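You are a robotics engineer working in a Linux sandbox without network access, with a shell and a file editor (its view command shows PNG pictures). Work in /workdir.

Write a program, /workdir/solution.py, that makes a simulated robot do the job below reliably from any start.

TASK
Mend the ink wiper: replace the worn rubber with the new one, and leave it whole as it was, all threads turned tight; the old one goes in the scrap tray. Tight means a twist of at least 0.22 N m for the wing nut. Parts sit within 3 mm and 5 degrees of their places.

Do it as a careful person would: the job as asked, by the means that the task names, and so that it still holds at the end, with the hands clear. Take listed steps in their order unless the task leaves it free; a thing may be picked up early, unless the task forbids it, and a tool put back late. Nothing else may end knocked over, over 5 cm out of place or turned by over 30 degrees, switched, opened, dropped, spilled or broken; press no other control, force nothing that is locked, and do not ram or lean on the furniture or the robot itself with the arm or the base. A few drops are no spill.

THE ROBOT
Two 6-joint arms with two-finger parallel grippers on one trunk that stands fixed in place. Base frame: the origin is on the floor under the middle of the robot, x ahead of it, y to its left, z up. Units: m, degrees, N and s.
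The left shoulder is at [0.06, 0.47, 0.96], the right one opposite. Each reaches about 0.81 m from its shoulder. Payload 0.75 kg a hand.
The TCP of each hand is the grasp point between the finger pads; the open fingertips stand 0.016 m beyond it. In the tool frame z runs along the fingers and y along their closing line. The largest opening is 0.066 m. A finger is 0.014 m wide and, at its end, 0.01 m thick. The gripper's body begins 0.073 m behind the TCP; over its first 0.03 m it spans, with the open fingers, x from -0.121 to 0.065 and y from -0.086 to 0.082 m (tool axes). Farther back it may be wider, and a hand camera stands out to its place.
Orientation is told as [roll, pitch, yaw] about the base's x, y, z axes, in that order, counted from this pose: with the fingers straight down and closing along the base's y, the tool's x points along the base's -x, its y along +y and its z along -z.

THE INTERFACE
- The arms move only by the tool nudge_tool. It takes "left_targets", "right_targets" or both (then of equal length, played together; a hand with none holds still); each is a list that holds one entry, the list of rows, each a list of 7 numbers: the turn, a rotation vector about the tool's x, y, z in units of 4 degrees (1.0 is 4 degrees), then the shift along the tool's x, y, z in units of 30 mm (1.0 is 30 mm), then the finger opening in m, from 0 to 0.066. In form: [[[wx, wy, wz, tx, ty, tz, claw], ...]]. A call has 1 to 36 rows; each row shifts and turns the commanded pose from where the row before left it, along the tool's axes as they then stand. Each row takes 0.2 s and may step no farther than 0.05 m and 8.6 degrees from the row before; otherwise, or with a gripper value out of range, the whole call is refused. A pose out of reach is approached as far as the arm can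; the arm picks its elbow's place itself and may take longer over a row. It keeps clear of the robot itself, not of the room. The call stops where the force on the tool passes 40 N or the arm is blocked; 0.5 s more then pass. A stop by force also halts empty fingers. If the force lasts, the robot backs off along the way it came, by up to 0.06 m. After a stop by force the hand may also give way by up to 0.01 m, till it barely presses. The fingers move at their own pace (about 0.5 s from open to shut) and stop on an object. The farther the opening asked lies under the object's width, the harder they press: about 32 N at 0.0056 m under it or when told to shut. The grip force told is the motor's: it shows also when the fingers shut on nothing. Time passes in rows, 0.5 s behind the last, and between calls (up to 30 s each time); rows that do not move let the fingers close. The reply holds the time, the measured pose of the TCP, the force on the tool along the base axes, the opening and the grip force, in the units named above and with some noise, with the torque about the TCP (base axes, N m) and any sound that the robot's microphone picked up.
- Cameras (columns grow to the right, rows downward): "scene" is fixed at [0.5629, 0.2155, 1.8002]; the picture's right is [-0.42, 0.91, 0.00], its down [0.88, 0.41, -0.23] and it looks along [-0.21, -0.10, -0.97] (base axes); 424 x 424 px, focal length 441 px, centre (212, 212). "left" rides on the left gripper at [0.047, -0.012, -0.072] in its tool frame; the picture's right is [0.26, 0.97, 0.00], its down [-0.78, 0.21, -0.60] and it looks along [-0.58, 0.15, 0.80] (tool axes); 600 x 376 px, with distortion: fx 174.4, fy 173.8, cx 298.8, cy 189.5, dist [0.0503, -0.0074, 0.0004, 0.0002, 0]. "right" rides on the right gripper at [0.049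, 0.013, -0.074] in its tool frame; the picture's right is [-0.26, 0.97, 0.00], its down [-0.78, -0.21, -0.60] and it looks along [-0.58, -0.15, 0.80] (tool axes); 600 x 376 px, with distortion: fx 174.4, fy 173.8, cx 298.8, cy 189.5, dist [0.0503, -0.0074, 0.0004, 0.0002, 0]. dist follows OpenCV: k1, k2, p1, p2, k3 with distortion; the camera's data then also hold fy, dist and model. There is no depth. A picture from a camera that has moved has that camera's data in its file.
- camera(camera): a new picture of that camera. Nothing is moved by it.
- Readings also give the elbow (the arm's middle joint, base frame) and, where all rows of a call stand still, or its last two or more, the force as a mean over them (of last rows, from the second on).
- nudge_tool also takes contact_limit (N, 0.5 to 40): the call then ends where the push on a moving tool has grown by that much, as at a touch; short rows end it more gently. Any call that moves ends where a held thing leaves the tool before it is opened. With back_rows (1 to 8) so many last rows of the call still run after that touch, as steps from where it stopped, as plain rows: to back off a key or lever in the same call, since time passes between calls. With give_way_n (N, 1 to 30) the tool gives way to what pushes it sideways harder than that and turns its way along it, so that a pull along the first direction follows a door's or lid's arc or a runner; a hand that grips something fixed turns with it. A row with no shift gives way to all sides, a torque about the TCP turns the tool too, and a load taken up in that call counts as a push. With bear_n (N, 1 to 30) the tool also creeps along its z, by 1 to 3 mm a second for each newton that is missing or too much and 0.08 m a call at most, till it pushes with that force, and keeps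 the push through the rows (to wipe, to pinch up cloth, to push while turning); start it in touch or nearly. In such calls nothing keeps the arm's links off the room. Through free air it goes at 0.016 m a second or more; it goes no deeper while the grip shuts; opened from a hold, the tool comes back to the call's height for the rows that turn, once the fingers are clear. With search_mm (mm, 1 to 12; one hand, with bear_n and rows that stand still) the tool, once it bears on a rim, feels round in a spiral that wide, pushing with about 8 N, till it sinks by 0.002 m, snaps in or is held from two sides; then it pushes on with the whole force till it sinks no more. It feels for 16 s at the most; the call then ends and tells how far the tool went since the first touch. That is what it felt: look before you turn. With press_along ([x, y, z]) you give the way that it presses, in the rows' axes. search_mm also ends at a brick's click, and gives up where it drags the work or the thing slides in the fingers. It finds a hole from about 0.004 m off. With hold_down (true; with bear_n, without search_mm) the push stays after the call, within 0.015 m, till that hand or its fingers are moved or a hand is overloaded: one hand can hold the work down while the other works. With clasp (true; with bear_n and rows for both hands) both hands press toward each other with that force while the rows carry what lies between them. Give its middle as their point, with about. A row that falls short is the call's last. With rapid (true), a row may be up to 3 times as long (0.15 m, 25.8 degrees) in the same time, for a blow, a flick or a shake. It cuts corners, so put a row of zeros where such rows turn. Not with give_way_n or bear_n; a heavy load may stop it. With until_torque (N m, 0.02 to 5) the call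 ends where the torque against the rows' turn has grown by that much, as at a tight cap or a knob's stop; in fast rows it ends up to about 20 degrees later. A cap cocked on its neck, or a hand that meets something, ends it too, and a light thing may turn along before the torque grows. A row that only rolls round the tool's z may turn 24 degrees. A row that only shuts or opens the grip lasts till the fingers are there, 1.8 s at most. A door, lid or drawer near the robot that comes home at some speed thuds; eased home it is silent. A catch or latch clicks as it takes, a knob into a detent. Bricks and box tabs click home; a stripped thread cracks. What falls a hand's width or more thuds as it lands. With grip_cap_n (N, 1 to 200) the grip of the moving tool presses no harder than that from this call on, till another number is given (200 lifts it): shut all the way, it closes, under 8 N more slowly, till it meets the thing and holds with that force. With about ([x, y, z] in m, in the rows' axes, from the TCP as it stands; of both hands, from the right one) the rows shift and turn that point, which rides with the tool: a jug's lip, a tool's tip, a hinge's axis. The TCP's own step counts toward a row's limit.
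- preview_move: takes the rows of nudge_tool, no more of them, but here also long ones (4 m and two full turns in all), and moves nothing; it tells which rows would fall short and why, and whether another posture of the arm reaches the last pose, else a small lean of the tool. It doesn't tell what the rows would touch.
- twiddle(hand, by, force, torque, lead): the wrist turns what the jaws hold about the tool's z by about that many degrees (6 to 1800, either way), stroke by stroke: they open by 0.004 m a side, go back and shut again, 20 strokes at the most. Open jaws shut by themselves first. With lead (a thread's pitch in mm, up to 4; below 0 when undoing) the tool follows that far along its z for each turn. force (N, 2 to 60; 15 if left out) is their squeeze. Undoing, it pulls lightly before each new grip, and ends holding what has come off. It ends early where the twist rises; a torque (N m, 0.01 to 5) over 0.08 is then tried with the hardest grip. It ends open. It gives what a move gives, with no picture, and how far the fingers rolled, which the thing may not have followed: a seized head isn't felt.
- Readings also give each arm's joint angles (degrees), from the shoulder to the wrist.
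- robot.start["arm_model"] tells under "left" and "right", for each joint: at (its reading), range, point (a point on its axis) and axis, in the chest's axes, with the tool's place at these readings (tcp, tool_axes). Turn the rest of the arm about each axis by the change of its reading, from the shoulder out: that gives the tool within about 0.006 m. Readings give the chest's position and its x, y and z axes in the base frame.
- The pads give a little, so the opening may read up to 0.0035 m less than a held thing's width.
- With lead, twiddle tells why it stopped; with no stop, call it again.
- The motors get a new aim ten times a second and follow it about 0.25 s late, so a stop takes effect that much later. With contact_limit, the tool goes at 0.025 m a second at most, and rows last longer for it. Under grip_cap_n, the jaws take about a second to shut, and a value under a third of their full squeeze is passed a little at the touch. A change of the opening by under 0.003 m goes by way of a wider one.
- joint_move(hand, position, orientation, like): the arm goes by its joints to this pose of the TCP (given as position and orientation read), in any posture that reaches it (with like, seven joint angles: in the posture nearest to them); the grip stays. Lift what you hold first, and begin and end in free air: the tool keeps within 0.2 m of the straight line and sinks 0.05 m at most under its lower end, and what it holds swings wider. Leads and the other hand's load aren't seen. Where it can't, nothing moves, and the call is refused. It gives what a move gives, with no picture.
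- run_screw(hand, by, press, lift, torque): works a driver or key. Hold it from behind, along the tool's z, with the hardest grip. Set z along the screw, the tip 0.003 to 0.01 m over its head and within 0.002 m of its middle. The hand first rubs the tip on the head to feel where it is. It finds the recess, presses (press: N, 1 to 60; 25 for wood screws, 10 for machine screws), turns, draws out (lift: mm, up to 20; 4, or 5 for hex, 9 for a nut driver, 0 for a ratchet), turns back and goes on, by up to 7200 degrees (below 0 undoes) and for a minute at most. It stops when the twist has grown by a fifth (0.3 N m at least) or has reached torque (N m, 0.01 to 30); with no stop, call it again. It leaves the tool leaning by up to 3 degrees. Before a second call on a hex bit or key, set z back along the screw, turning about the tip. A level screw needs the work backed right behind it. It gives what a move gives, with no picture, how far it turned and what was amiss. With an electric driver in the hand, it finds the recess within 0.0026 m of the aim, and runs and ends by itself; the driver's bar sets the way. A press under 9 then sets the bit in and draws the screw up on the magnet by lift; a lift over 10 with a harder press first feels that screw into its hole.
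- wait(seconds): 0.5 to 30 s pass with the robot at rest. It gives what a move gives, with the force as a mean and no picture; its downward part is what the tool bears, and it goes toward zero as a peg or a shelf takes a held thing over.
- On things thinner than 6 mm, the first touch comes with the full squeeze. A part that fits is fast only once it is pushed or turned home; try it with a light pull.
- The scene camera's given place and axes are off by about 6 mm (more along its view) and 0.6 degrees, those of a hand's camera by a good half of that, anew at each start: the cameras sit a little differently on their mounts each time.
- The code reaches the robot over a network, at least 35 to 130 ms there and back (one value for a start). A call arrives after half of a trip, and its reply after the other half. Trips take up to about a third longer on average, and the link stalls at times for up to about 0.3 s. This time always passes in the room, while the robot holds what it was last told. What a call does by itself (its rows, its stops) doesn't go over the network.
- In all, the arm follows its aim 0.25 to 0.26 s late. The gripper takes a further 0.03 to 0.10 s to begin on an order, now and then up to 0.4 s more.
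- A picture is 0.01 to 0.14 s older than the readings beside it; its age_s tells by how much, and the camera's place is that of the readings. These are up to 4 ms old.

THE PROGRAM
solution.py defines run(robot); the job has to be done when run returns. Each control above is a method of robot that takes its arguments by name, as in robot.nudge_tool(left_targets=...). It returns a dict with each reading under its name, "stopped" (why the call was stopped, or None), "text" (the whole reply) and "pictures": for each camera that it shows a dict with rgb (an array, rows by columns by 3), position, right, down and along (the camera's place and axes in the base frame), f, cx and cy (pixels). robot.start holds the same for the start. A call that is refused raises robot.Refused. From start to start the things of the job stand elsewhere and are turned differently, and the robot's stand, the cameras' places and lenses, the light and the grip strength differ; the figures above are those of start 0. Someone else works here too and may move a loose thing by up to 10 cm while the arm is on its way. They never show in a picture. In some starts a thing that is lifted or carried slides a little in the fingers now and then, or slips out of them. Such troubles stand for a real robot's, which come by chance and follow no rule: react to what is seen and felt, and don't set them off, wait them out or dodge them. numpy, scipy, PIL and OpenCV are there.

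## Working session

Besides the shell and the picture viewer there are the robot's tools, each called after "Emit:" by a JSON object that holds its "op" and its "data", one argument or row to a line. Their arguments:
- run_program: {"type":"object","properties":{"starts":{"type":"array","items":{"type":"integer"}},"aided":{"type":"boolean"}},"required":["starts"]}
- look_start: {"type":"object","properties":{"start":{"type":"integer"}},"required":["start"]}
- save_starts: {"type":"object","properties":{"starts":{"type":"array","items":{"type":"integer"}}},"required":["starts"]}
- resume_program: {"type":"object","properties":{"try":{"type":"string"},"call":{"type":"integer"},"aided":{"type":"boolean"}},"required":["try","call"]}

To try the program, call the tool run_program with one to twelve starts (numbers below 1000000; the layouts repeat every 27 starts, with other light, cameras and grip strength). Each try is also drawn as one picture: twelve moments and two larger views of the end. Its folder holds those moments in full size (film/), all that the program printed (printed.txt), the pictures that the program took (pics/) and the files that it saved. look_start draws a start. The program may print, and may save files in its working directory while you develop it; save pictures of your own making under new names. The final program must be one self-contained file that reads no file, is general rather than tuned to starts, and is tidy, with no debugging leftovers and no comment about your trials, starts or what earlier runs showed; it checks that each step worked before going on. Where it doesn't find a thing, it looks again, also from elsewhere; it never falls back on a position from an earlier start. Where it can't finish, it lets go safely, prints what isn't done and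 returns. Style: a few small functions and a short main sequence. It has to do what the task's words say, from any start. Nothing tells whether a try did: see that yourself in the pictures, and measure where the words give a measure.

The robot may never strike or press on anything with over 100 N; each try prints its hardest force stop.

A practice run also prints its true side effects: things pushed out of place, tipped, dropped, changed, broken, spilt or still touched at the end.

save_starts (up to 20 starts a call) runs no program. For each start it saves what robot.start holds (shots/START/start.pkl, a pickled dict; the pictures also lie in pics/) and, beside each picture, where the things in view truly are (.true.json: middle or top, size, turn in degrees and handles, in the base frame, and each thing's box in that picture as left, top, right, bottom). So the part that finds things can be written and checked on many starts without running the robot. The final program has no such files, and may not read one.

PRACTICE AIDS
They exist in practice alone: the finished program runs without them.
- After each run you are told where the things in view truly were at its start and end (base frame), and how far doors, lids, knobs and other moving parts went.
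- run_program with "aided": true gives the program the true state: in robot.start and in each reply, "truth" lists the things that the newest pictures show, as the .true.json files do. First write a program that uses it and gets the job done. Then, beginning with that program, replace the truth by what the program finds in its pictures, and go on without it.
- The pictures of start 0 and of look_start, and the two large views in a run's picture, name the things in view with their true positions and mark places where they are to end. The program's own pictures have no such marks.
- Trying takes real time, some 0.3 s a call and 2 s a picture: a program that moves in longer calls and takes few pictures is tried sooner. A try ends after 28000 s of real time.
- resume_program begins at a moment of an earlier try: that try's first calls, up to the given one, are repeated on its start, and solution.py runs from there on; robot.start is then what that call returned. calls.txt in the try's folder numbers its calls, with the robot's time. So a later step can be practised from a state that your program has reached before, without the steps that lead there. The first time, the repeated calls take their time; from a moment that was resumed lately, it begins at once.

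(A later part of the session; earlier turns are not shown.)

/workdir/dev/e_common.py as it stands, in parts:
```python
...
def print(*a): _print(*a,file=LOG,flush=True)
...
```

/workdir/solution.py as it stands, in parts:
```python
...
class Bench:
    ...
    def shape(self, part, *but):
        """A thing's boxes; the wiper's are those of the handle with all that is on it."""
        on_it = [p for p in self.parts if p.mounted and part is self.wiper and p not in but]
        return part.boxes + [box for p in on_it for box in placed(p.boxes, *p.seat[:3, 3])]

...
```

```bash
cd /workdir; sed -n 845,1357p solution.py
```

```text
def strip_grip(box, along, lean, flip, cant, rise, steepest):
    """A grip across a strip: so far toward the camera's side, leaning that way, and canted sideways."""
    height = .0008 + rise + .005 * abs(np.sin(np.radians(lean))) - extent(box, cant)[1] / 2
    pose = shift(*np.add(*box[:2]) / 2) @ turn('xz', (cant, flip)) @ shift(-along, 0, height) @ turn('y', -lean)
    cost = 20 * abs(along - .01) + abs(lean) / 25 + 3.5 * abs(cant) / steepest + 550 * rise
    return Grip(pose @ DOWN @ shift(-.003, 0, -TIP), extent(box, 0)[0], cost)


def strip_grips(box, places=(.01, -.005, .025, -.02, .04, -.035, .055, -.05), steepest=35):
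    """The grips on a strip, the two plain ones first; each with its canted forms."""
    forms = list(product(sorted(range(-steepest, steepest + 1, 7), key=abs), (0, .003)))
    return [[strip_grip(box, *basic, *form, steepest) for form in forms]
            for basic in product(places, (0, 10, 20, 28, -12), (0, 180))]


NUT_GRIPS = [[Grip(shift(z=.015) @ turn('z', flip) @ turn('y', -lean) @ shift(z=.007) @ DOWN, WINGS, lean / 25)]
             for lean in (0, 14, 28) for flip in (90, -90)]
HANDLE_GRIPS = sum(strip_grips(HANDLE[3]._replace(low=(-.09, .031, BED + .001)), (.01, -.005), 14), [])
CLAMPED_GRIPS = sum(strip_grips(placed(BAR, z=BED + THICK)[0], (.01, -.005), 14), [])
PUSH = -.018, .05  # from how far behind a strip's upper edge to how far past it the shut fingers push
PUSH_GRIPS = [Grip(shift(along, 0, -depth) @ turn('z', a) @ DOWN @ shift(z=-TIP), -SLACK, 20 * abs(along) + .02 / depth)
              for along, depth, a in product((0, .025, -.025), (.012, .009, .006, .004), range(0, 360, 90))]


def hand_points(opening):
    """Points on the underside of the hand, in the tool frame."""
    rows = (((-2, 8), (0, 2), 16), ((-6, 10), (0, 6), 7), ((-12, 13), (0, 14), -11),
            ((0, 11), (22, 34, 46), -13), ((18, -20), (16, 46), -24))
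    finger = [(x, y, z) for xs, ys, z in rows for x in xs for y in ys]
    return np.vstack([*both_fingers(finger, opening), list(product((-.121, .065), (-.086, .086), [-.073]))])


# ---------------------------------------------------------------- the bench: what lies where, and where there is room

MAP, MAP_HALF, MAP_GRAIN = shift(.5, 0, BENCH), (.32, .6), .002
WHOLE_BENCH = .24, .5
NEAR, FAR, FARTHEST = (.025, 12), (.14, 180), (.28, 180)  # how far and by how many degrees a thing is sought


def footprint(boxes, margin=0):
    """Points all over the ground that a body covers."""
    low, high = np.min([b.low for b in boxes], 0) - margin, np.max([b.high for b in boxes], 0) + margin
    return np.array(list(product(*(np.linspace(a, b, int((b - a) / .01) + 2) for a, b in zip(low[:2], high[:2])), [0])))


def spread(poses, points):
    """The same points in each of many poses."""
    return points @ np.swapaxes(poses[..., :3, :3], -1, -2) + poses[..., None, :3, 3]


def cells(points):
    return np.round((points[..., :2] - MAP[:2, 3] + MAP_HALF) / MAP_GRAIN).astype(np.int32)


def under(image, points):
    """What a map holds under these points."""
    column, row = np.moveaxis(np.clip(cells(points), 0, np.subtract(image.shape[::-1], 1)), -1, 0)
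    return image[row, column]


def relief(bodies, margin):
    """A map of the heights of these bodies, each widened by a margin."""
    image = np.full([int(2 * h / MAP_GRAIN + 1.5) for h in MAP_HALF[::-1]], BENCH)
    tops = [apply(pose, list(product((x0 - margin, x1 + margin), (y0 - margin, y1 + margin), [z1])))
            for boxes, pose in bodies for (x0, y0, _), (x1, y1, z1), *_ in boxes]
    for top in sorted(tops, key=lambda corners: corners[:, 2].max()):
        cv2.fillConvexPoly(image, cv2.convexHull(cells(top)), top[:, 2].max())
    return image


def pale_patches(rgb, known):
    """Where a map shows bright ground with a sharp border, which glare has not."""
    smooth, square = cv2.medianBlur(np.clip(rgb, 0, 255).astype(np.uint8), 5), np.ones((3, 3))
    even = (cv2.dilate(smooth, square) < 1.1 * cv2.erode(smooth, square) + 4).all(-1) & known
    count, labels = cv2.connectedComponents(np.uint8(even), connectivity=4)
    level = rgb.mean(-1)
    bright = median(level, labels, range(count)) > 1.5 * np.median(level[known])
    return cv2.morphologyEx(np.uint8(even & bright[labels]), cv2.MORPH_CLOSE, np.ones((9, 9))) > 0


class Part:
    """A thing on the bench; one with a seat belongs there on the handle."""

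    def __init__(self, name, boxes, weight=0, seat=None, mounted=False):
        self.name, self.boxes, self.weight, self.seat, self.mounted = name, boxes, weight, seat, mounted
        self.grips = [] if seat is None else NUT_GRIPS if boxes is NUT else strip_grips(boxes[0])
        self.leeway = FAIR if seat is None else UNSURE
        # The share at which a fit will do, and that at which it leaves no doubt.
        self.fair, self.plain = (.5, .7) if seat is None else (.35, .62) if boxes is NUT else (.5, .88)
        self.pose, self.lost = None, not mounted and boxes is not BOARD


class Bench:
    """All that is known of the things on the bench."""

    def __init__(self):
        self.wiper = Part('wiper', HANDLE, 4)
        self.worn = Part('worn rubber', WORN, .8, shift(z=BED), True)
        self.new = Part('new rubber', NEW, .8, shift(z=BED))
        self.bar = Part('clamp bar', BAR, 1, shift(z=BED + THICK), True)
        self.nuts = [Part('wing nut', NUT, 0, shift(x, 0, SEATED), True) for x in (-STUD, STUD)]
        self.tray, self.board = Part('scrap tray', TRAY), Part('spares board', BOARD)
        self.parts = [self.wiper, self.tray, self.new, self.board, self.worn, self.bar, *self.nuts]
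        self.clutter, self.edge = None, None

    @property
    def loose(self):
        parts = [self.new, self.bar, *self.nuts] + ([] if self.scrapped() else [self.worn])
        return [part for part in parts if not part.mounted]

    def shape(self, part, *but):
        """A thing's boxes; the wiper's are those of the handle with all that is on it."""
        on_it = [p for p in self.parts if p.mounted and part is self.wiper and p not in but]
        return part.boxes + [box for p in on_it for box in placed(p.boxes, *p.seat[:3, 3])]

    def place(self, part):
        return self.wiper.pose @ part.seat if part.mounted else part.pose

    def bodies(self, *but):
        return [(self.shape(p, *but), p.pose) for p in self.parts if not (p.pose is None or p.mounted or p in but)]

    def seek(self, view, part, reach, swing, grain=.002, height=None):
        """Where a thing shows best in a picture, near its last known pose if it has one; and how well."""
        plane = shift(.45, 0, BENCH + .012 * (part is self.new))
        if part.pose is not None:
            plane = flat(part.pose, height or part.pose[2, 3])
        swing = swing if part is self.wiper else min(swing, 92)
        pose, match = search(view, self.shape(part), plane, reach, swing, grain)
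        return right_way_round(view, pose) if part.boxes is NEW else pose, match

    def update(self, view, parts):
        """Bring these things' poses up to date from a wide picture; return those that it does not show."""
        missing = []
        for part in parts:
            still = 0 if part.pose is None else self.seek(view, part, .016, 4)[1]
            if still < .6:
                pose, match = self.seek(view, part, WHOLE_BENCH if part.pose is None else .2, 180, .004)
                if match > max(still + .2, .35):
                    part.pose, part.lost = pose, False
                    part.pose = self.seek(view, part, .008, 4)[0]
                elif still < .3:
                    missing.append(part)
        return missing

    def find_board(self, view):
        """The board shows only by its ridges, which may be hidden; it is likeliest to lie under the new rubber."""
        found = []
        for plane, reach, likely in ((shift(*self.new.pose[:2, 3], BENCH), .13, .15), (MAP, WHOLE_BENCH, 0)):
            pose, match = search(view, BOARD, search(view, BOARD, plane, reach, 92, .004)[0], .008, 4)
            found.append((match + likely, pose))
        return max(found, key=lambda pair: pair[0])[1]

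    def refit(self, view, part, pose, others, leeway):
        """Refine a guess at a thing's pose; a fit that would lie inside other things counts for nothing."""
        if part.boxes is NUT:
            return fit_nut(view, pose, .004, 20, others)
        fit = fit_edges(view, self.shape(part), pose, others, leeway)
        base = apply(fit.pose, footprint(part.boxes))
        sunk = part.seat is not None and np.mean(under(relief(others, 0), base) > base[:, 2] + .011) > .35
        return Fit(pose, 0, 0) if sunk else fit

    def fits(self, view, part, others, leeway, reach, swing, height):
        """The ways in which a thing may lie at one height and within one range of where it was."""
        if part.boxes is NUT and height > BENCH + .015:  # elsewhere on the wiper, stains would pass for a nut
            seat = flat(self.wiper.pose @ part.seat, height + .005)
            return [fit_nut(view, seat, .01, 90, others)] if gap(seat, flat(part.pose, height)) < .04 else []
        if part.boxes is NUT:
            return [fit_nut(view, flat(part.pose, height), reach, 90, others)]
        found = self.seek(view, part, reach, swing, min(reach / 70 + .0016, .004), height)[0]
        guesses = [part.pose, found]
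        if part.seat is not None:
            if (level := self.refit(view, part, found, others, LYING)).share > .9:
                return [level]
            guesses += [found @ turn('x', 16), found @ turn('x', -16)]
            guesses += leaning(view, part.boxes, found) if height == BENCH + .018 else []
        return [self.refit(view, part, guess, others, leeway) for guess in guesses]

    def locate(self, view, part, others, leeway, ranges=(NEAR,)):
        """The best fit of a thing in a near picture; it is sought in ever wider ranges till one leaves no doubt."""
        best, least = Fit(part.pose, 0, 0), 20 if leeway is SURE else 40
        heights = [BENCH] if part.seat is None else [part.pose[2, 3], BENCH, BENCH + .008, BENCH + .018, BENCH + .027]
        for (reach, swing), height in product(ranges, heights):
            fits = self.fits(view, part, others, leeway, reach, swing, height)
            best = max([best, *(fit for fit in fits if fit.count > least)], key=lambda fit: fit.share * fit.count)
            if best.share > part.plain:
                break
        if best.share < part.fair and leeway is FAIR:  # the hand may lean more than was thought
            again = self.locate(view, part, others, UNSURE)
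            return again if again.share > part.plain else best
        return best

    def relate(self, view, part):
        """Find the wiper or the tray afresh if a loose part lies by it, and see whether that part is on its seat."""
        for base in (self.wiper, self.tray):
            if gap(base.pose, part.pose) < .11:
                seen, share, _ = self.locate(view, base, self.bodies(base), FAIR)
                if share > base.fair:
                    base.pose = flat(seen, BENCH)
                    part.pose = base.pose @ inv(seen) @ part.pose
        seat = self.wiper.pose @ part.seat
        if part.boxes is not NUT:
            part.mounted = near(part.pose, seat, .003, 5)
        elif gap(flat(part.pose, 0), flat(seat, 0)) < .007:
            part.mounted, part.seat = True, flat(part.seat, FREE)

    def chart(self, view):
        """Mark what is neither bare bench nor a known thing; the things as first found tell how near its edge is."""
        if self.board.pose is None:
            self.board.pose = self.find_board(view)
            self.edge = min(apply(p.pose, footprint(p.boxes))[:, 0].min() for p in (self.wiper, self.tray, self.board))
        rgb, known = plan(view, MAP, MAP_HALF, MAP_GRAIN)
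        level = rgb.mean(-1)
        tint = rgb / (level[..., None] + 30)
        odd = np.ptp(tint - np.median(tint[known], 0), axis=-1) > .2
        odd |= level < .6 * cv2.medianBlur(np.clip(level, 0, 255).astype(np.uint8), 41)
        odd |= pale_patches(rgb, known)
        self.clutter = (cv2.blur(1. * odd, (5, 5)) > .35) & (relief(self.bodies(), .02) == BENCH)
        self.clutter |= ~known & (relief([(BOARD, self.board.pose)], 0) == BENCH)

    def apart(self, part, margin):
        """Whether a part lies off the wiper by this margin."""
        ground = relief([(self.shape(self.wiper, part), self.wiper.pose)], margin)
        return not part.mounted and under(ground, apply(part.pose, footprint(part.boxes))).max() == BENCH

    def scrapped(self):
        """Whether the worn rubber lies within the tray's walls."""
        points = apply(inv(self.tray.pose) @ self.place(self.worn), footprint(WORN))
        return (np.abs(points) < (.117, .057, .02)).all()

    def rests(self, part, poses, margin):
        """Those of these poses at which a part lies level and clear on the bench or the board, set down there."""
        ground = relief(self.bodies(part), 0)
        ground[self.clutter | (relief(self.bodies(part, self.board), 0) > BENCH)] = np.nan
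        base = spread(poses, footprint(part.boxes))[..., 0]
        poses = poses[(base.min(1) > self.edge - .01) & (base.mean(1) > self.edge + max(2 * margin, .008))]
        heights = under(ground, spread(poses, footprint(self.shape(part), margin)))
        poses[:, 2, 3] = heights[:, 0]
        return poses[(np.ptp(heights, axis=1) == 0) & (heights[:, 0] < BENCH + .01)]

    def spots(self, part, margin):
        """Free poses for a part all over the bench."""
        places = np.array([shift(x, y) for x in np.arange(self.edge, .68, .015) for y in np.arange(-.45, .55, .015)])
        middle = shift(*-footprint(part.boxes).mean(0))
        turns = range(0, 180, 45) if part.boxes is NUT else range(0, 360, 15)
        return np.vstack([self.rests(part, places @ turn('z', a) @ middle, margin) for a in turns])

    def hindrances(self, part, margin):
        """The heights that the hand must keep over while it holds a part, with this margin round the other things."""
        nuts = [(NUT, self.wiper.pose @ nut.seat) for nut in self.nuts if margin > .005 and part is not self.wiper]
        return relief(self.bodies(part) + nuts, margin) - (.004 if margin < .01 else .001)

    def at_wiper(self, part):
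        """The same for work on the wiper itself, whose shape is known closely."""
        wiper = relief([(self.shape(self.wiper, part), self.wiper.pose)], .001)
        return np.maximum(relief(self.bodies(part, self.wiper), .005) - .004, np.where(wiper > BENCH, wiper - .001, 0))


# ---------------------------------------------------------------- choosing arms, grips and places

Leg = namedtuple('Leg', 'arm grip goal last cost')


def holds(arms, poses, grips, heights):
    """What each hold costs, by pose and by (arm, grip); infinite where the hand cannot be."""
    table = np.full((len(poses), len(arms), len(grips)), np.inf)
    for g, grip in enumerate(grips):
        tools = np.reshape(poses, (-1, 4, 4)) @ grip.pose
        efforts = np.transpose([arm.effort(tools) for arm in arms])
        rows = np.flatnonzero(np.isfinite(efforts).any(1))
        points = spread(tools[rows], hand_points(grip.width + SLACK))
        rows = rows[(points[..., 2] > under(heights, points)).all(1)]
        table[rows, :, g] = efforts[rows] + grip.cost / 2
    return table.reshape(len(poses), len(arms) * len(grips))


def takes(bench, arms, part):
    """For each arm and grip, what taking a part costs, and the grip's best form; it is canted only toward level."""
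    here, forms = bench.place(part), sum(part.grips, [])
    heights = bench.at_wiper(part) if part.mounted else bench.hindrances(part, .003)
    base = apply(here, footprint(part.boxes))[:, 2]
    low = (heights < max(base.mean(), BENCH) - .001) & (relief([(HANDLE, bench.wiper.pose)], .003) == BENCH)
    heights[low] = np.minimum(heights[low], base.min() - .0015)
    costs = holds(arms, [here], forms, heights).reshape(len(arms), -1)
    costs[:, [abs((here @ form.pose)[2, 1]) > abs(here[2, 1]) + .02 for form in forms]] = np.inf
    costs = costs.reshape(len(arms) * len(part.grips), -1)
    return costs.min(1), [(arm, grips[k]) for (arm, grips), k in zip(product(arms, part.grips), costs.argmin(1))]


def leans(bench, arms, part):
    """Whether a strip stands so steeply that it cannot be gripped."""
    slope = abs(bench.place(part)[2, 1])
    return slope > .65 or (slope > .25 and np.isinf(takes(bench, arms, part)[0].min()))


def push_over(bench, arms, part):
    """An arm, and its poses before and after it pushes a strip over; None if there is no safe side for it to fall."""
    pose, box, heights = part.pose, part.boxes[0], relief(bench.bodies(part), .003)
    top = max(apply(pose, list(product([0], (box.low[1], box.high[1]), (0, THICK)))), key=lambda corner: corner[2])
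    edges, costs = [shift(*top) @ turn('z', heading(pose) + a) for a in (0, 180)], []
    for edge in edges:
        ahead = under(heights, apply(edge @ shift(y=.04), footprint(NEW))).max()
        against_lean = pose[2, 2] * edge[:, 1] @ pose[:, 2]
        falls = against_lean > (-.25 if ahead < top[2] - .014 else .25)
        on_bench = (edge @ shift(y=extent(box, 0)[0] + .025))[0, 3] > bench.edge
        path = holds(arms, [edge @ shift(y=y) for y in np.linspace(*PUSH, 8)], PUSH_GRIPS, heights)
        costs.append(np.where(falls and on_bench, path.mean(0) + 100 * ahead - 10 * against_lean, np.inf))
    if np.isinf(np.min(costs)):
        return None
    side, option = np.unravel_index(np.argmin(costs), np.shape(costs))
    arm, grip = list(product(arms, PUSH_GRIPS))[option]
    return arm, *(edges[side] @ shift(y=y) @ grip.pose for y in PUSH)


def wiper_retreat(bench, arms, part):
    """The move that takes the wiper away from the side where a strip leans on it."""
    side = np.sign((inv(bench.wiper.pose) @ part.pose)[1, 3] - .04)
    cost = distance_cost(bench.wiper.pose @ shift(y=-.06 * side))
    if bench.apart(part, .005) or not (leg := wiper_leg(bench, arms, lambda poses: 3 * cost(poses))):
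        raise NoWay(f'there is no way to lay the {part.name} flat')
    return leg


def tray_goals(tray):
    """Poses at which the worn rubber may be let go in the tray, the lowest and most central first."""
    places = product((0, .012, -.012), (0, .007, -.007), (0, 6, -6), (0, 180))
    places = sorted(places, key=lambda place: np.count_nonzero(place[:3]))
    return [tray @ shift(x, y, z) @ turn('z', a + b) @ shift(*-footprint(WORN).mean(0))
            for z in (.008, .018, .028) for x, y, a, b in places]


def endings(bench, arms, part, grips):
    """Where a part is to end, and what it costs to bring it there with each arm and grip."""
    if part is bench.worn:
        goals = tray_goals(bench.tray.pose)
        return goals, holds(arms, goals, grips, bench.hindrances(part, .005)) + .02 * np.arange(len(goals))[:, None]
    goals = [bench.wiper.pose @ part.seat @ turn('z', a) for a in ((0, 90) if part.boxes is NUT else (0,))]
    costs = np.array([grip.cost for _ in arms for grip in grips]) * (3 if part is bench.new else 1)
    if part.boxes is NUT:
        costs[costs > .3] = np.inf
    return goals, holds(arms, goals, grips, bench.at_wiper(part)) + costs


def cheapest(goals, options, costs):
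    place, option = np.unravel_index(costs.argmin(), costs.shape)
    return Leg(*options[option], goals[place], False, costs.min())


def next_leg(bench, arms, part, park=False, room=.012):
    """The first leg of a part's cheapest way to its end, by free spots where the grip or the hand must change.

    With park, that leg ends on a spot: out of the way, or near the wiper once the strips are on it.
    If a hand holds the part, the leg begins in that grip.
    """
    grips, spots = [forms[0] for forms in part.grips], bench.spots(part, room)
    holder = next((arm for arm in arms if arm.held is part), None)
    if park:
        spots = spots[np.linalg.norm(spots[:, :2, 3] - bench.place(part)[:2, 3], axis=1) > .06]
    if holder:
        grips += [plain_grip(holder), present_grip(holder)]
        options, first = list(product(arms, grips)), np.full((len(arms), len(grips)), np.inf)
        first[arms.index(holder), -2:] = 15, 0
    else:
        first, options = takes(bench, arms, part)
    goals, ends = endings(bench, arms, part, grips)
    between = np.min([holds(arms, spots, grips, bench.hindrances(part, margin)) + cost
                      for margin, cost in ((.035, 0), (.02, .7), (.008, 2))], 0)
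    detour = 2 + 2 * np.linalg.norm(spots[:, :3, 3] - bench.wiper.pose[:3, 3], axis=1) + 40 * (spots[:, 2, 3] - BENCH)
    to_go = ends.min(0)
    for _ in range(3):
        onward = (between + to_go).min(1, initial=np.inf) + detour
        to_go = np.minimum(to_go, (between + onward[:, None]).min(0, initial=np.inf))
    onward = (between + to_go).min(1, initial=np.inf) + detour
    if park:
        in_way = 6 * np.maximum(.22 - np.abs(spots[:, 1, 3]), 0)
        onward = np.minimum(onward, 15 + detour) + (2 * detour if bench.new.mounted and bench.bar.mounted else in_way)
        ends = ends + np.inf
    if part is not bench.worn:  # to go straight to the seat, the hand must get there canted as it is
        efforts = [arm.effort(goals @ (inv(holder.hold) if holder else grip.pose)) for arm, grip in options]
        ends = np.where(np.isinf(efforts).T, np.inf, ends)
    total = np.vstack([ends, between + onward[:, None]]) + first.ravel()
    if not np.isfinite(total.min(initial=np.inf)):
        if room > .004:
            return next_leg(bench, arms, part, park, .004)
        raise NoWay(f'there is no way to move the {part.name}')
    leg = cheapest([*goals, *spots], options, total)
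    return leg._replace(last=leg.cost == total[:len(goals)].min())


def plain_grip(arm):
    """The uncanted grip that is most like the one that an arm has on its part."""
    pose = inv(arm.hold)
    grips = [forms[0] for forms in arm.held.grips] or HANDLE_GRIPS + CLAMPED_GRIPS
    return min(grips, key=lambda grip: gap(grip.pose, pose) + angle(grip.pose, pose) / 900)


def present_grip(arm):
    """The grip that an arm has on its part, set upright and no lower than planned; if it is canted, it costs more."""
    pose, like = inv(arm.hold), plain_grip(arm)
    cant = np.degrees(np.arctan(pose[2, 1] / pose[2, 2]))
    pose = shift(z=max(like.pose[2, 3] - pose[2, 3], 0)) @ pose @ turn('x', -cant)
    return Grip(pose, like.width, like.cost + 8 * (abs(cant) > 4.5))


def nut_effort(arm, nuts):
    """An arm's effort in turning nuts at these poses."""
    tools = shift(z=.025) @ nuts
    tools[..., :3, :3] = (turn('z', -45 * np.sign(arm.shoulder[1])) @ DOWN)[:3, :3]
    return arm.effort(tools)


def station_cost(bench, arms, parts, wipers):
    """How hard it is to work on these parts, the first above all, at these poses of the wiper.

    Any arm may take a nut or the bar; a rubber is best taken by the arm on the side of where it goes or comes from.
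    """
    costs = []
    for part in dict.fromkeys(parts):
        side = {bench.worn: bench.tray, bench.new: bench.new}.get(part)
        hands = [min(arms, key=lambda arm: np.linalg.norm(arm.shoulder - side.pose[:3, 3]))] if side else arms
        if part.boxes is NUT:
            ways = [2 * nut_effort(arm, wipers @ part.seat) for arm in hands]
        else:
            ways = [arm.effort(wipers @ (part.seat @ grip.pose)) + grip.cost
                    for arm in hands for grip, *_ in part.grips if abs(grip.pose[0, 3]) < .02]
        costs.append(np.min(ways, 0))
    return costs[0] + np.minimum(costs[1:], 7).sum(0)


def distance_cost(goal):
    """A cost of the wiper's poses that grows with how far they are off a goal."""
    return lambda poses: np.array([200 * gap(pose, goal) + angle(pose, goal) / 4 for pose in poses])


def strain(bench, arm, grip, goals):
    """What the wiper's weight adds to the cost of moving it to these goals with one arm and grip."""
    wiper, draw = bench.wiper, arm.overhang(bench.wiper.pose @ grip.pose)
    ground = apply(shift(*-draw) @ wiper.pose, footprint(bench.shape(wiper)))
    barred = draw.any() and under(relief(bench.bodies(wiper), 0), ground).max() > BENCH
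    return np.where(barred | arm.overhang(goals @ grip.pose).any(1), np.inf, 50 * np.linalg.norm(draw))


def wiper_moves(bench, arms):
    """The short moves of the wiper: their goals, the arms with grips, and what each pair of those costs."""
    wiper, steps = bench.wiper, np.arange(-.12, .121, .01)
    goals = np.array([shift(x, y) @ wiper.pose @ turn('z', a) for x, y, a in product(steps, steps, range(-56, 57, 8))])
    goals = bench.rests(wiper, goals, .006)
    goals = goals[goals[:, 2, 3] == BENCH]
    grips = HANDLE_GRIPS + (CLAMPED_GRIPS if all(nut.mounted for nut in bench.nuts) else [])
    grips += [Grip(nut.seat @ grip.pose, WINGS, 20 + grip.cost)  # a last resort, for a wiper that lies far out
              for nut in bench.nuts if nut.mounted and nut.seat[2, 3] < FREE - .003 for grip, in NUT_GRIPS]
    first = holds(arms, [wiper.pose], grips, bench.at_wiper(wiper))
    grips = [grips[g] for g in np.argsort(first.reshape(len(arms), -1), axis=1)[:, :12].ravel()]
    efforts = holds(arms, [wiper.pose], grips, bench.at_wiper(wiper))
    efforts = efforts + holds(arms, goals, grips, bench.hindrances(wiper, .005))
    efforts += np.transpose([strain(bench, arm, grip, goals) for arm, grip in product(arms, grips)])
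    ground, loose = spread(goals, footprint(bench.shape(wiper))), [(p.boxes, p.pose) for p in bench.loose]
    crowding = sum(under(relief(loose, margin), ground).max(1) > BENCH for margin in (.03, .02, .014))
    way = [10 * gap(goal, wiper.pose) + angle(goal, wiper.pose) / 90 for goal in goals]
    return goals, list(product(arms, grips)), efforts / 2 + (3 * crowding + way)[:, None]


def loose_moves(bench, arms, part):
    """The same for a loose part, to anywhere within reach."""
    spots, (first, options) = bench.spots(part, .012), takes(bench, arms, part)
    return spots, options, first + holds(arms, spots, [forms[0] for forms in part.grips], bench.hindrances(part, .012))


def wiper_leg(bench, arms, cost):
    """The short move of the wiper that is best by this cost of its pose, or None if it lies well enough."""
    now = cost(bench.wiper.pose[None])[0]
    if now < 2.5:
        return None
    goals, options, costs = wiper_moves(bench, arms)
    costs = costs + cost(goals)[:, None]
    return cheapest(goals, options, costs) if costs.min(initial=np.inf) + 2 < now else None


def clearing(bench, arms, part, park):
    """The other thing, and the move of it, that best open a way for a blocked part; moves are tried on the map."""

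    def way(thing, pose):
        old, thing.pose = thing.pose, pose
        try:
            return next_leg(bench, arms, part, park).cost
        except NoWay:
            return np.inf
        finally:
            thing.pose = old

    if np.isfinite(way(bench.wiper, bench.wiper.pose)):
        return None
    best, least = None, np.inf
    for thing in (*(p for p in bench.loose if p is not part and np.isfinite(way(p, None))), bench.wiper):
        goals, options, costs = wiper_moves(bench, arms) if thing is bench.wiper else loose_moves(bench, arms, thing)
        for _ in range(30):
            if costs.min(initial=np.inf) >= least:
                break
            leg = cheapest(goals, options, costs)
            if (cost := leg.cost + way(thing, leg.goal)) < least:
                best, least = (thing, leg), cost
            turned = np.arccos(np.minimum(np.abs(goals[:, :3, 0] @ leg.goal[:3, 0]), 1))
            costs[np.linalg.norm(goals[:, :3, 3] - leg.goal[:3, 3], axis=1) + .07 * turned < .045] = np.inf
    return best


# ---------------------------------------------------------------- looking at things and moving them

# Where a strip is tried on the studs; its place along the wiper is the harder to see.
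SEAT_SEARCH = .0012 * np.array([(0, 0), (0, 0), (1, 0), (-1, 0), (0, 1), (0, -1), (2, 0), (-2, 0), (3, 0), (-3, 0)])
```

```bash
cd /workdir; ls runs | wc -l; cat > /tmp/traymove.py <<'E'
import glob, numpy as np, cv2, os
from PIL import Image
out=[]
for d in sorted(glob.glob('/workdir/runs/*')):
    f=d+'/film.png'
    if not os.path.exists(f): continue
    im=np.asarray(Image.open(f).convert('RGB')).astype(np.float32)
    if im.shape[1]!=1280: continue
    tiles=[im[200*(k//4):200*(k//4)+200, 320*(k%4)+60:320*(k%4)+260] for k in range(12)]
    def red(t):
        r,g,b=t[...,0],t[...,1],t[...,2]
        return ((r>1.55*g)&(r>1.5*b)&(g<1.35*b+4)&(r>50)).astype(np.uint8)
    m0=red(tiles[0])
    n,l,st,c=cv2.connectedComponentsWithStats(cv2.morphologyEx(m0,cv2.MORPH_OPEN,np.ones((3,3))))
    best=None
    for i in range(1,n):
        (cx,cy),(w,h),a=cv2.minAreaRect(np.argwhere(l==i)[:,::-1].astype(np.float32))
        s=abs(max(w,h)-48)+2*abs(min(w,h)-24)
        if best is None or s<best[0]: best=(s,i)
    if best is None or best[0]>22: continue
    m=(l==best[1]).astype(np.uint8)
    ring=(m-cv2.erode(m,np.ones((5,5)))).astype(np.float32); outer=(cv2.dilate(m,np.ones((7,7)))-cv2.dilate(m,np.ones((3,3)))).astype(np.float32)
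    T=ring/ring.sum()-.6*outer/outer.sum()
    x,y,w,h=cv2.boundingRect(cv2.dilate(m,np.ones((7,7))))
    T=T[y:y+h,x:x+w]
    seq=[]
    for t in tiles:
        R=np.pad(red(t).astype(np.float32),25)
        S=cv2.matchTemplate(R[y:y+h+50,x:x+w+50],T,cv2.TM_CCORR)
        j,i=np.unravel_index(S.argmax(),S.shape)
        seq.append((round(5*np.hypot(i-25,j-25)),S.max()))
    out.append((d,seq))
print(len(out))
for d,seq in out:
    if seq[-1][0]>=15: print(os.path.basename(d), ' '.join(f'{a}' if s>.55 else f'({a})' for a,s in seq))
E
timeout 120 python3 /tmp/traymove.py; grep -n "def " solution.py | sed -n 38,80p
```

```text
254
220
028_start40 0 0 0 0 0 0 0 5 7 7 (32) 34
028_start49 0 0 0 0 0 0 0 0 0 7 5 81
032_start39 0 0 0 (0) (0) (0) (0) (0) (14) 47 (40) (112)
046_start1018 0 (21) 0 0 0 0 0 0 0 (22) (22) (21)
051_start1039 0 0 0 0 0 (0) 152 65 65 65 65 65
375:    def darkness(way):
394:def both_fingers(points, width):
399:def finger_edges(view, width):
410:def find_mount(shots, told):
435:def mask_fingers(view, tool, width):
450:def grid(shape):
454:def brass(view, pose, reach, others):
476:def nut_outline(view, pose, low, shape, zoom=1):
484:def nut_area(view, pose):
488:def halo(outline):
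494:def fit_nut(view, guess, reach, swing, others, free=(0, 1, 5)):
517:    def overlap(v):
550:    def __init__(self, robot, side):
571:    def forward(self, q):
581:    def solve(self, pose, q):
593:    def wrist(self, poses):
597:    def forearm(self, poses):
605:    def roll_for(self, poses):
610:    def rolled(self, pose, roll):
613:    def room(self, poses):
618:    def overhang(self, poses):
624:    def effort(self, poses):
634:    def toward(self, pose, height):
642:    def aside(self):
646:    def stowed(self):
650:    def pose(self):
654:    def load(self):
658:    def push(self):
662:    def roll(self):
665:    def anchor(self, seen, known):
670:    def level(self, seen):
677:    def sag(self, q, push=0):
681:    def note(self, reply):
687:    def split(self, start, end):
693:    def send(self, commands, opening=None, **options):
715:    def learn(self, q, commands):
721:    def stow(self):
733:    def go(self, target, opening=None, pace=.03):
747:    def travel(self, target, opening=None, height=CRUISE):
756:    def aim(self, goal):
761:    def miss(self, target):
765:    def steer(self, target, rise=0):
776:    def centre(self, target, within=.0004):
```

```bash
cd /workdir; sed -n 520,845p solution.py; cat dev/final.sh dev/mkdev.sh; ls dev dev/old | head -120
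```

```text
    x, steps = np.zeros(6), np.diag([.001] * 3 + [.08] * 3)[list(free)]
    top = overlap(x)
    for size in (2, 2, 1, 1, 1, .5, .5, .25, .25, .12, .12):
        for step in np.vstack([steps, -steps]) * size:
            if (value := overlap(x + step)) > top:
                top, x = value, x + step
    top -= afar * (np.maximum(votes, 0) * halo(nut_outline(view, start @ twist(x), low, votes.shape))).sum()
    return Fit(start @ twist(x), top / nut_area(view, start @ twist(x)), top)


# ---------------------------------------------------------------- the arms

OPEN = .066
JOINTS = [0, 1, 3, 4, 5, 6]
NIMBLE = [0, 4, 5]  # the joints with little play: base, wrist pitch and roll
PLAY = np.radians([.1, .7, .3, .1, .2, .15])  # how far a command must lead each joint before it moves
STIFFNESS = np.array([43, 265, 227, 10, 37, 10])  # N m per radian
HANG = np.array([0, 10.5, 5.5, 0, 0, 0])  # each joint hangs under its command as if the tool bore so many N
WRIST, TIP = .2, .016  # from the wrist to the TCP, and on to the fingertips
SPAN, REACH = .606, .59  # from the shoulder to the wrist: stretched out, and as far as is used
LEVER = .615  # how far out from its shoulder an arm can lift the wiper
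ROLL = 166
KEEP_OUT = ((.09, .255), (WRIST, .232))  # for the hand's body and the wrist: how far behind the TCP, and the least x
FRICTION, TOUCH = 3, 7.5  # N: what the joints' friction reads as, and the reading that means a touch
CRUISE = BENCH + .085


class Arm:
    """One arm with its camera: kinematics, latest readings, and moves that take up the play of the joints."""

    def __init__(self, robot, side):
        self.robot, self.side = robot, side
        model = robot.start['arm_model'][side]
        chest = frame(np.transpose(robot.start['chest axes']), robot.start['chest position'])
        self.tool = chest @ frame(Rotation.from_matrix(np.transpose(model['tool_axes'])).as_matrix(), model['tcp'])
        axes = unit(np.array(model['axis'])[JOINTS] @ chest[:3, :3].T)
        self.signs = np.where([1, 0, 0, 0, 0, 1], np.sign(axes[:, 2]), 1)  # base and roll count anticlockwise
        self.axes, self.zero = axes * self.signs[:, None], np.radians(model['at'])[JOINTS] * self.signs
        self.points = apply(chest, np.array(model['point'])[JOINTS])
        self.axes[5], self.points[5] = -self.tool[:3, 2], self.tool[:3, 3]  # so that its rows are pure rolls
        self.shoulder = self.points[1]
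        self.skew, self.offset = np.eye(3), np.zeros(3)  # from the pose as read to the true one
        self.bias = np.zeros(6)  # how much more each joint has lately been found to hang
        self.opening, self.adrift = OPEN, True
        self.held, self.hold = None, None  # what the fingers hold, and its pose in the tool frame
        self.refuge = None  # where that may be laid down if no better place is found
        self.snags = []  # poses at which the present step has gone wrong
        self.note(robot.start)
        self.command = self.q + self.sag(self.q)
        self.mount = inv(self.pose) @ View(robot.start['pictures'][side]).pose

    def forward(self, q):
        """The tool's pose as read at these joint angles, and its Jacobian."""
        T, lines = np.eye(4), []
        for point, axis, change in zip(self.points, self.axes, q - self.zero):
            lines.append((apply(T, point), T[:3, :3] @ axis))
            T = T @ shift(*point) @ twist(np.r_[0, 0, 0, axis * change]) @ shift(*-point)
        T = T @ self.tool
        points, axes = np.swapaxes(lines, 0, 1)
        return T, np.c_[np.cross(axes, T[:3, 3] - points), axes].T

    def solve(self, pose, q):
        """The joint angles for a true pose, found from q on."""
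        read = frame(self.skew.T @ pose[:3, :3], pose[:3, 3] - self.offset)
        for _ in range(40):
            T, jacobian = self.forward(q)
            miss = np.r_[read[:3, 3] - T[:3, 3], rotvec(read @ inv(T))]
            if np.abs(miss).max() < 1e-5:
                return q
            step = np.linalg.solve(jacobian.T @ jacobian + 1e-6 * np.eye(6), jacobian.T @ miss)
            q = q + step * min(1, .3 / np.abs(step).max())
        raise Trouble(f'the {self.side} arm cannot reach {pose[:3, 3].round(2)}')

    def wrist(self, poses):
        """From the shoulder to the wrist, for true poses of the tool."""
        return poses[..., :3, 3] - self.offset - WRIST * poses[..., :3, 2] @ self.skew - self.shoulder

    def forearm(self, poses):
        """The forearm's direction in the tool's axes, and the distance from the shoulder to the wrist."""
        wrist = self.wrist(poses)
        length = np.linalg.norm(wrist, axis=-1, keepdims=True)
        dip = np.arccos(np.minimum(length / SPAN, 1)) - np.arcsin(wrist[..., 2:] / length)
        way = np.concatenate([unit(wrist[..., :2]) * np.cos(dip), -np.sin(dip)], -1) @ self.skew.T
        return (way[..., None] * poses[..., :3, :3]).sum(-2), length[..., 0]

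    def roll_for(self, poses):
        """About what the last joint reads at these poses; at 0 the camera is on the shoulder's side."""
        way = self.forearm(poses)[0]
        return np.degrees(np.arctan2(-way[..., 1], -way[..., 0]))

    def rolled(self, pose, roll):
        return pose @ turn('z', self.roll_for(pose) - roll)

    def room(self, poses):
        """How much nearer to the robot's trunk the hand could come."""
        x, lean = poses[..., 0, 3] - self.offset[0], poses[..., :3, 2] @ self.skew[:, 0]
        return np.min([x - behind * lean - least for behind, least in KEEP_OUT], 0)

    def overhang(self, poses):
        """How far, in x and y, the wiper must be drawn in from these poses of the tool before it can be lifted."""
        out = (poses[..., :3, 3] - self.offset - self.shoulder)[..., :2]
        excess = np.linalg.norm(out, axis=-1, keepdims=True) - LEVER
        return unit(out) * (excess + .01) * (excess > 0)

    def effort(self, poses):
        """0 at poses where the arm works with ease, more near its limits, and infinite where it should not go."""
        (way, length), roll, room = self.forearm(shift(z=.03) @ poses), np.abs(self.roll_for(poses)), self.room(poses)
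        effort = np.interp(length, (.56, .581, REACH), (0, .85, 3))
        effort = effort + np.maximum(roll - 130, 0) / 60 + np.maximum(.03 - room, 0) * 40
        for snag in self.snags:
            distance = np.linalg.norm(poses[..., :2, 3] - snag[:2, 3], axis=-1)
            effort = effort + .3 * (distance < .05) + ((distance < .012) & (poses[..., :3, 0] @ snag[:3, 0] > .97))
        return np.where((length < REACH) & (way[..., 2] < .94) & (roll < ROLL) & (room > 0), effort, np.inf)

    def toward(self, pose, height):
        """The pose at this height over another, drawn in or out as far as the arm's reach asks."""
        pose = shift(max(-self.room(pose), 0), 0, height - pose[2, 3]) @ pose
        wrist = self.wrist(pose)
        excess = np.linalg.norm(wrist[:2]) - np.sqrt((REACH + .006) ** 2 - wrist[2] ** 2)
        return shift(*-unit(wrist[:2]) * max(excess, 0)) @ pose

    @property
    def aside(self):
        return shift(.26, .52 * np.sign(self.shoulder[1]), 1.02) @ turn('z', 20 * np.sign(self.shoulder[1])) @ DOWN

    @property
    def stowed(self):
        return gap(self.pose, self.aside) < .05

    @property
    def pose(self):
        return frame(self.skew @ self.read[:3, :3], self.read[:3, 3] + self.offset)

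    @property
    def load(self):
        return self.held.weight if self.held else 0

    @property
    def push(self):
        return self.reply[self.side + '_wrist_force'][2] + self.load

    @property
    def roll(self):
        return np.degrees(self.q[5])

    def anchor(self, seen, known):
        """Correct the readings so that a thing seen at one pose comes to lie at the other."""
        true = known @ inv(seen) @ self.pose
        self.skew, self.offset = true[:3, :3] @ self.read[:3, :3].T, true[:3, 3] - self.read[:3, 3]

    def level(self, seen):
        """Correct the readings' tilt and height by a thing that lies flat on the bench, and give its pose by them."""
        tool, tilt = shift(*self.pose[:3, 3]), frame((flat(seen, 0) @ inv(seen))[:3, :3])
        known = flat(tool @ tilt @ inv(tool) @ seen, BENCH)
        self.anchor(seen, known)
        return known

    def sag(self, q, push=0):
        """How far the command must lead the joints to carry the arm and its load, and to push down with this force."""
        return self.forward(q)[1][2] * (HANG + self.load - push) / STIFFNESS + self.bias

    def note(self, reply):
        self.reply, side = reply, self.side
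        self.read = shift(*reply[side + '_position']) @ turn('xyz', reply[side + '_orientation']) @ DOWN
        self.width = reply[side + '_width']
        self.q = self.solve(self.pose, np.radians(reply[side + '_joint angles'])[JOINTS] * self.signs)

    def split(self, start, end):
        """The commands from one to another, in as few steps as the rows allow."""
        A, B, change = self.forward(start)[0], self.forward(end)[0], np.degrees(np.abs(end - start))
        count = max(gap(A, B) / .048, max(angle(A, B), change[5]) / (8.2 if change[:5].any() else 23))
        return np.linspace(start, end, int(count) + 2)[1:]

    def send(self, commands, opening=None, **options):
        """Play a chain of joint commands; tell whether a torque limit ended it."""
        self.opening = self.opening if opening is None else opening
        commands = np.array(commands)
        commands[:, 5] = np.clip(commands[:, 5], -3, 3)
        commands = np.vstack([self.split(a, b) for a, b in zip([self.command, *commands], commands)])
        aims = [self.forward(q)[0] for q in [self.command, *commands]]
        steps = [inv(a) @ b for a, b in zip(aims, aims[1:])]
        rows = [[*(np.degrees(rotvec(s)) / 4).tolist(), *(s[:3, 3] / .03).tolist(), float(self.opening)] for s in steps]
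        before = self.q
        for first in range(0, len(rows), 36):
            self.note(self.robot.nudge_tool(**{self.side + '_targets': [rows[first:first + 36]]}, **options))
            self.command = commands[first:first + 36][-1]
            if stopped := self.reply['stopped']:
                self.command, self.adrift = self.q, True
                if 'until_torque' not in options:
                    raise Trouble(f'the {self.side} arm was stopped: {stopped}')
                return True
        if self.push < (FRICTION + TOUCH) / 2 and (not self.held.mounted if self.held else self.opening):
            self.learn(before, commands)
        return False

    def learn(self, q, commands):
        """Compare where a free move from q should have left the joints with where it has."""
        for aim in commands - self.sag(self.q):
            q = np.clip(q, aim - PLAY, aim + PLAY)
        self.bias[1:3] = np.clip(self.bias + .3 * np.clip(q - self.q, -.017, .017), -.02, .02)[1:3]

    def stow(self):
        """Go aside, and there set the command outright: at the start and after a stop it is only roughly known."""
        if self.pose[2, 3] < CRUISE + .02:
            self.go(self.toward(self.pose, CRUISE + .04), pace=.02)
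        self.go(self.aside, pace=.04)
        command = self.solve(self.aside, self.q)
        read = self.forward(command)[0]
        rpy = Rotation.from_matrix((read @ inv(DOWN))[:3, :3]).as_euler('xyz', degrees=True)
        self.note(self.robot.joint_move(hand=self.side, position=read[:3, 3].tolist(), orientation=rpy.tolist(),
                                        like=self.reply[self.side + '_joint angles']))
        self.command, self.adrift, self.bias = command, False, np.zeros(6)

    def go(self, target, opening=None, pace=.03):
        """Move in a straight line, rolling the wrist the way that its range allows."""
        first = self.pose
        roll = self.roll + wrap(self.roll_for(first) - self.roll) - self.roll_for(target)
        last = target @ turn('z', -roll)
        count = int(max(gap(first, last) / pace, angle(first, last) / 6, (angle(first, last) + abs(roll)) / 7.5)) + 1
        q, lead, commands = self.q, np.clip(self.command - self.q - self.sag(self.q), -PLAY, PLAY), []
        for part in np.arange(1, count + 1) / count:
            before, q = q, self.solve(blend(first, last, part) @ turn('z', part * roll), q)
            q[5] = np.clip(q[5], -3, 3)
            lead = np.clip(lead + 4 * (q - before), -PLAY, PLAY)
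            commands.append(q + lead + self.sag(q))
        self.send([(self.command + commands[0]) / 2, *commands, commands[-1]], opening)

    def travel(self, target, opening=None, height=CRUISE):
        """Go to a pose by way of a height that clears everything on the bench."""
        if gap(self.pose, shift(*target[:2, 3], self.pose[2, 3])) > .01 or angle(self.pose, target) > 10:
            if self.pose[2, 3] < height - .008:
                self.go(self.toward(self.pose, height), pace=.02)
            if target[2, 3] < height - .008:
                self.go(self.toward(target, height), opening)
        self.go(target, opening)

    def aim(self, goal):
        """The tool's pose that puts what it holds at a level goal, leaning as it does now."""
        held = self.pose @ self.hold
        return goal @ inv(flat(held, held[2, 3])) @ self.pose

    def miss(self, target):
        """How far the tool is off a pose, in x, y and heading."""
        return np.r_[target[:2, 3] - self.pose[:2, 3], rotvec(target @ inv(self.pose))[2]]

    def steer(self, target, rise=0):
        """One small step: the stiff joints make the rise, and the nimble ones bring the tool over the target."""
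        jacobian, sag = self.forward(self.q)[1], self.sag(self.q)
        step = np.linalg.solve(jacobian, [0, 0, rise, 0, 0, 0])
        step[NIMBLE] += np.linalg.solve(jacobian[np.ix_([0, 1, 5], NIMBLE)], self.miss(target))
        way = np.where(step < 0, -1, 1)
        lead = (self.command - self.q - sag) * way
        lead = np.where(np.isin(range(6), NIMBLE), np.clip(lead, -2 * PLAY, 2 * PLAY), lead if rise else 0)
        lead = np.maximum(lead, np.minimum(lead + np.minimum(5 * np.abs(step), 3 * PLAY), PLAY))
        self.send([self.q + step + lead * way + sag])

    def centre(self, target, within=.0004):
        for _ in range(4):
            if (np.abs(self.miss(target)) < (within, within, 15 * within)).all():
                break
            self.steer(target)

    def creep(self, target, pace=.003):
        """Rise or sink to a pose in small steps; tell whether the tool came down on something before it."""
        way, lost = np.sign(target[2, 3] - self.pose[2, 3]), 0
        while (left := (target[2, 3] - self.pose[2, 3]) * way) > .0007:
            before, step = self.pose[2, 3], np.clip(left, .0015, pace)
            self.steer(target, step * way)
            lost = max(0, lost + step - 1.5 * (self.pose[2, 3] - before) * way)
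            if way < 0 and self.push > (TOUCH if lost > .002 else TOUCH + FRICTION):
                return True
            if lost > (.02 if way > 0 else .035):
                raise Trouble(f'something holds the {self.side} hand back')
        return False

    def alight(self, target, within=.0004):
        """Get to a pose closely from just over it; tell whether the tool was held up well short of it."""
        for _ in range(3):
            if abs(target[2, 3] - self.pose[2, 3]) > .0015 and self.creep(target):
                return self.pose[2, 3] > target[2, 3] + .004
            self.centre(target, within)
        return False

    def press(self, force):
        """Press down with this force from where the tool stands, or with none let it rest there."""
        self.send([self.q + self.sag(self.q, force and force + FRICTION)] * (2 if force else 1))

    def grip(self, opening):
        """Take all push off the tool, then shut or open the fingers."""
        self.held = None
        self.press(0)
        self.send([self.command], opening)

    def spin(self, roll, opening, pace=22, **options):
        """Set the fingers, then roll the last joint to this angle; tell whether a torque limit ended that."""
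        rolls = np.linspace(self.command[5], np.radians(roll), int(abs(roll - self.roll) / (pace - 1)) + 2)
        return self.send([np.r_[self.command[:5], r] for r in rolls], opening, **options)

    def face(self, target, opening):
        """Roll the last joint till the tool is turned like this pose."""
        self.spin(self.roll + self.roll_for(target) - self.roll_for(self.pose), opening)

    def look(self):
        view = View(self.robot.camera(camera=self.side)['pictures'][self.side])
        view.pose = self.pose @ self.mount
        mask_fingers(view, self.pose, self.width)
        return view

    def calibrate(self):
        """Find where the camera sits, by the fingers at three openings."""
        shots = []
        for opening in (.025, .045, OPEN):
            self.send([self.command] * 2, opening)
            shots.append((self.look(), self.width))
            shots[-1][0].clear[:] = 1
        mount, share = find_mount(shots, self.mount)
        if share > .6:
            self.mount = mount


# ---------------------------------------------------------------- grips

Grip = namedtuple('Grip', 'pose width cost')  # the pose is the tool's, in the frame of what it holds
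WINGS, AROUND = .0335, .046  # across a nut's wing tips, and the opening that passes round them
SLACK = .012  # how much wider than a thing the fingers open round it

#!/bin/bash
cd /workdir/dev; python - <<'P'
names='p1_base p2_vision p2b_fingers p2c_nut p3_arm p4_bench p5_plan p6_job p7_nuts p8_main'.split()
open('../solution.py','w').write('\n\n\n'.join(open(n+'.py').read().strip('\n') for n in names)+'\n')
P
python -m py_compile ../solution.py; python lint.py; wc -l ../solution.py; awk 'length>125' ../solution.py | wc -l
#!/bin/bash
# usage: mkdev.sh [resume state file or -] [detail 0/1] [extra files]
cd /workdir/dev; r=${1:--}; [ "$r" = - ] && echo "RESUME=None" > z_cfg.py || echo "RESUME='/workdir/runs/$r'" > z_cfg.py; echo "DETAIL=${2:-0}" >> z_cfg.py
./mk.sh p1_base.py p2_vision.py p2b_fingers.py p2c_nut.py p3_arm.py p4_bench.py p5_plan.py p6_job.py p7_nuts.py p8_main.py z_cfg.py z_log.py "${@:3}"; python lint.py
dev:
a.png
a1.png
a_035_start275.png
a_035_start279.png
an1.py
an10.py
an11.py
an12.py
an13.py
an14.py
an15.py
an16.py
an17.py
an18.py
an19.py
an2.py
an20.py
an21.py
an22.py
an23.py
an24.py
an25.py
an26.py
an27.py
an28.py
an29.py
an3.py
an30.py
an31.py
an32.py
an33.py
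an34.py
an35.py
an36.py
an37.py
an38.py
an39.py
an4.py
an40.py
an41.py
an42.py
an43.py
an44.py
an45.py
an46.py
an47.py
an48.py
an49.py
an5.py
an50.py
an51.py
an52.py
an53.py
an54.py
an55.py
an56.py
an57.py
an58.py
an59.py
an6.py
an60.py
an61.py
an62.py
an63.py
an64.py
an65.py
an66.py
an67.py
an68.py
an69.py
an7.py
an70.py
an71.py
an72.py
an73.py
an74.py
an75.py
an8.py
an80.py
an81.py
an82.py
an9.py
an90.py
an91.py
an92.py
an93.py
an94.py
an95.py
an96.py
an97.py
an98.py
an99.py
b.png
ch.sh
crop.py
dbg.py
e1.py
e10.py
e11.py
e12.py
e13.py
e14.py
e15.py
e16.py
e17.py
e2.py
e28.py
e3.py
e30.py
e31.py
e32.py
e33.py
e4.py
e5.py
e6.py
e7.py
e8.py
e9.py
e_common.py
```

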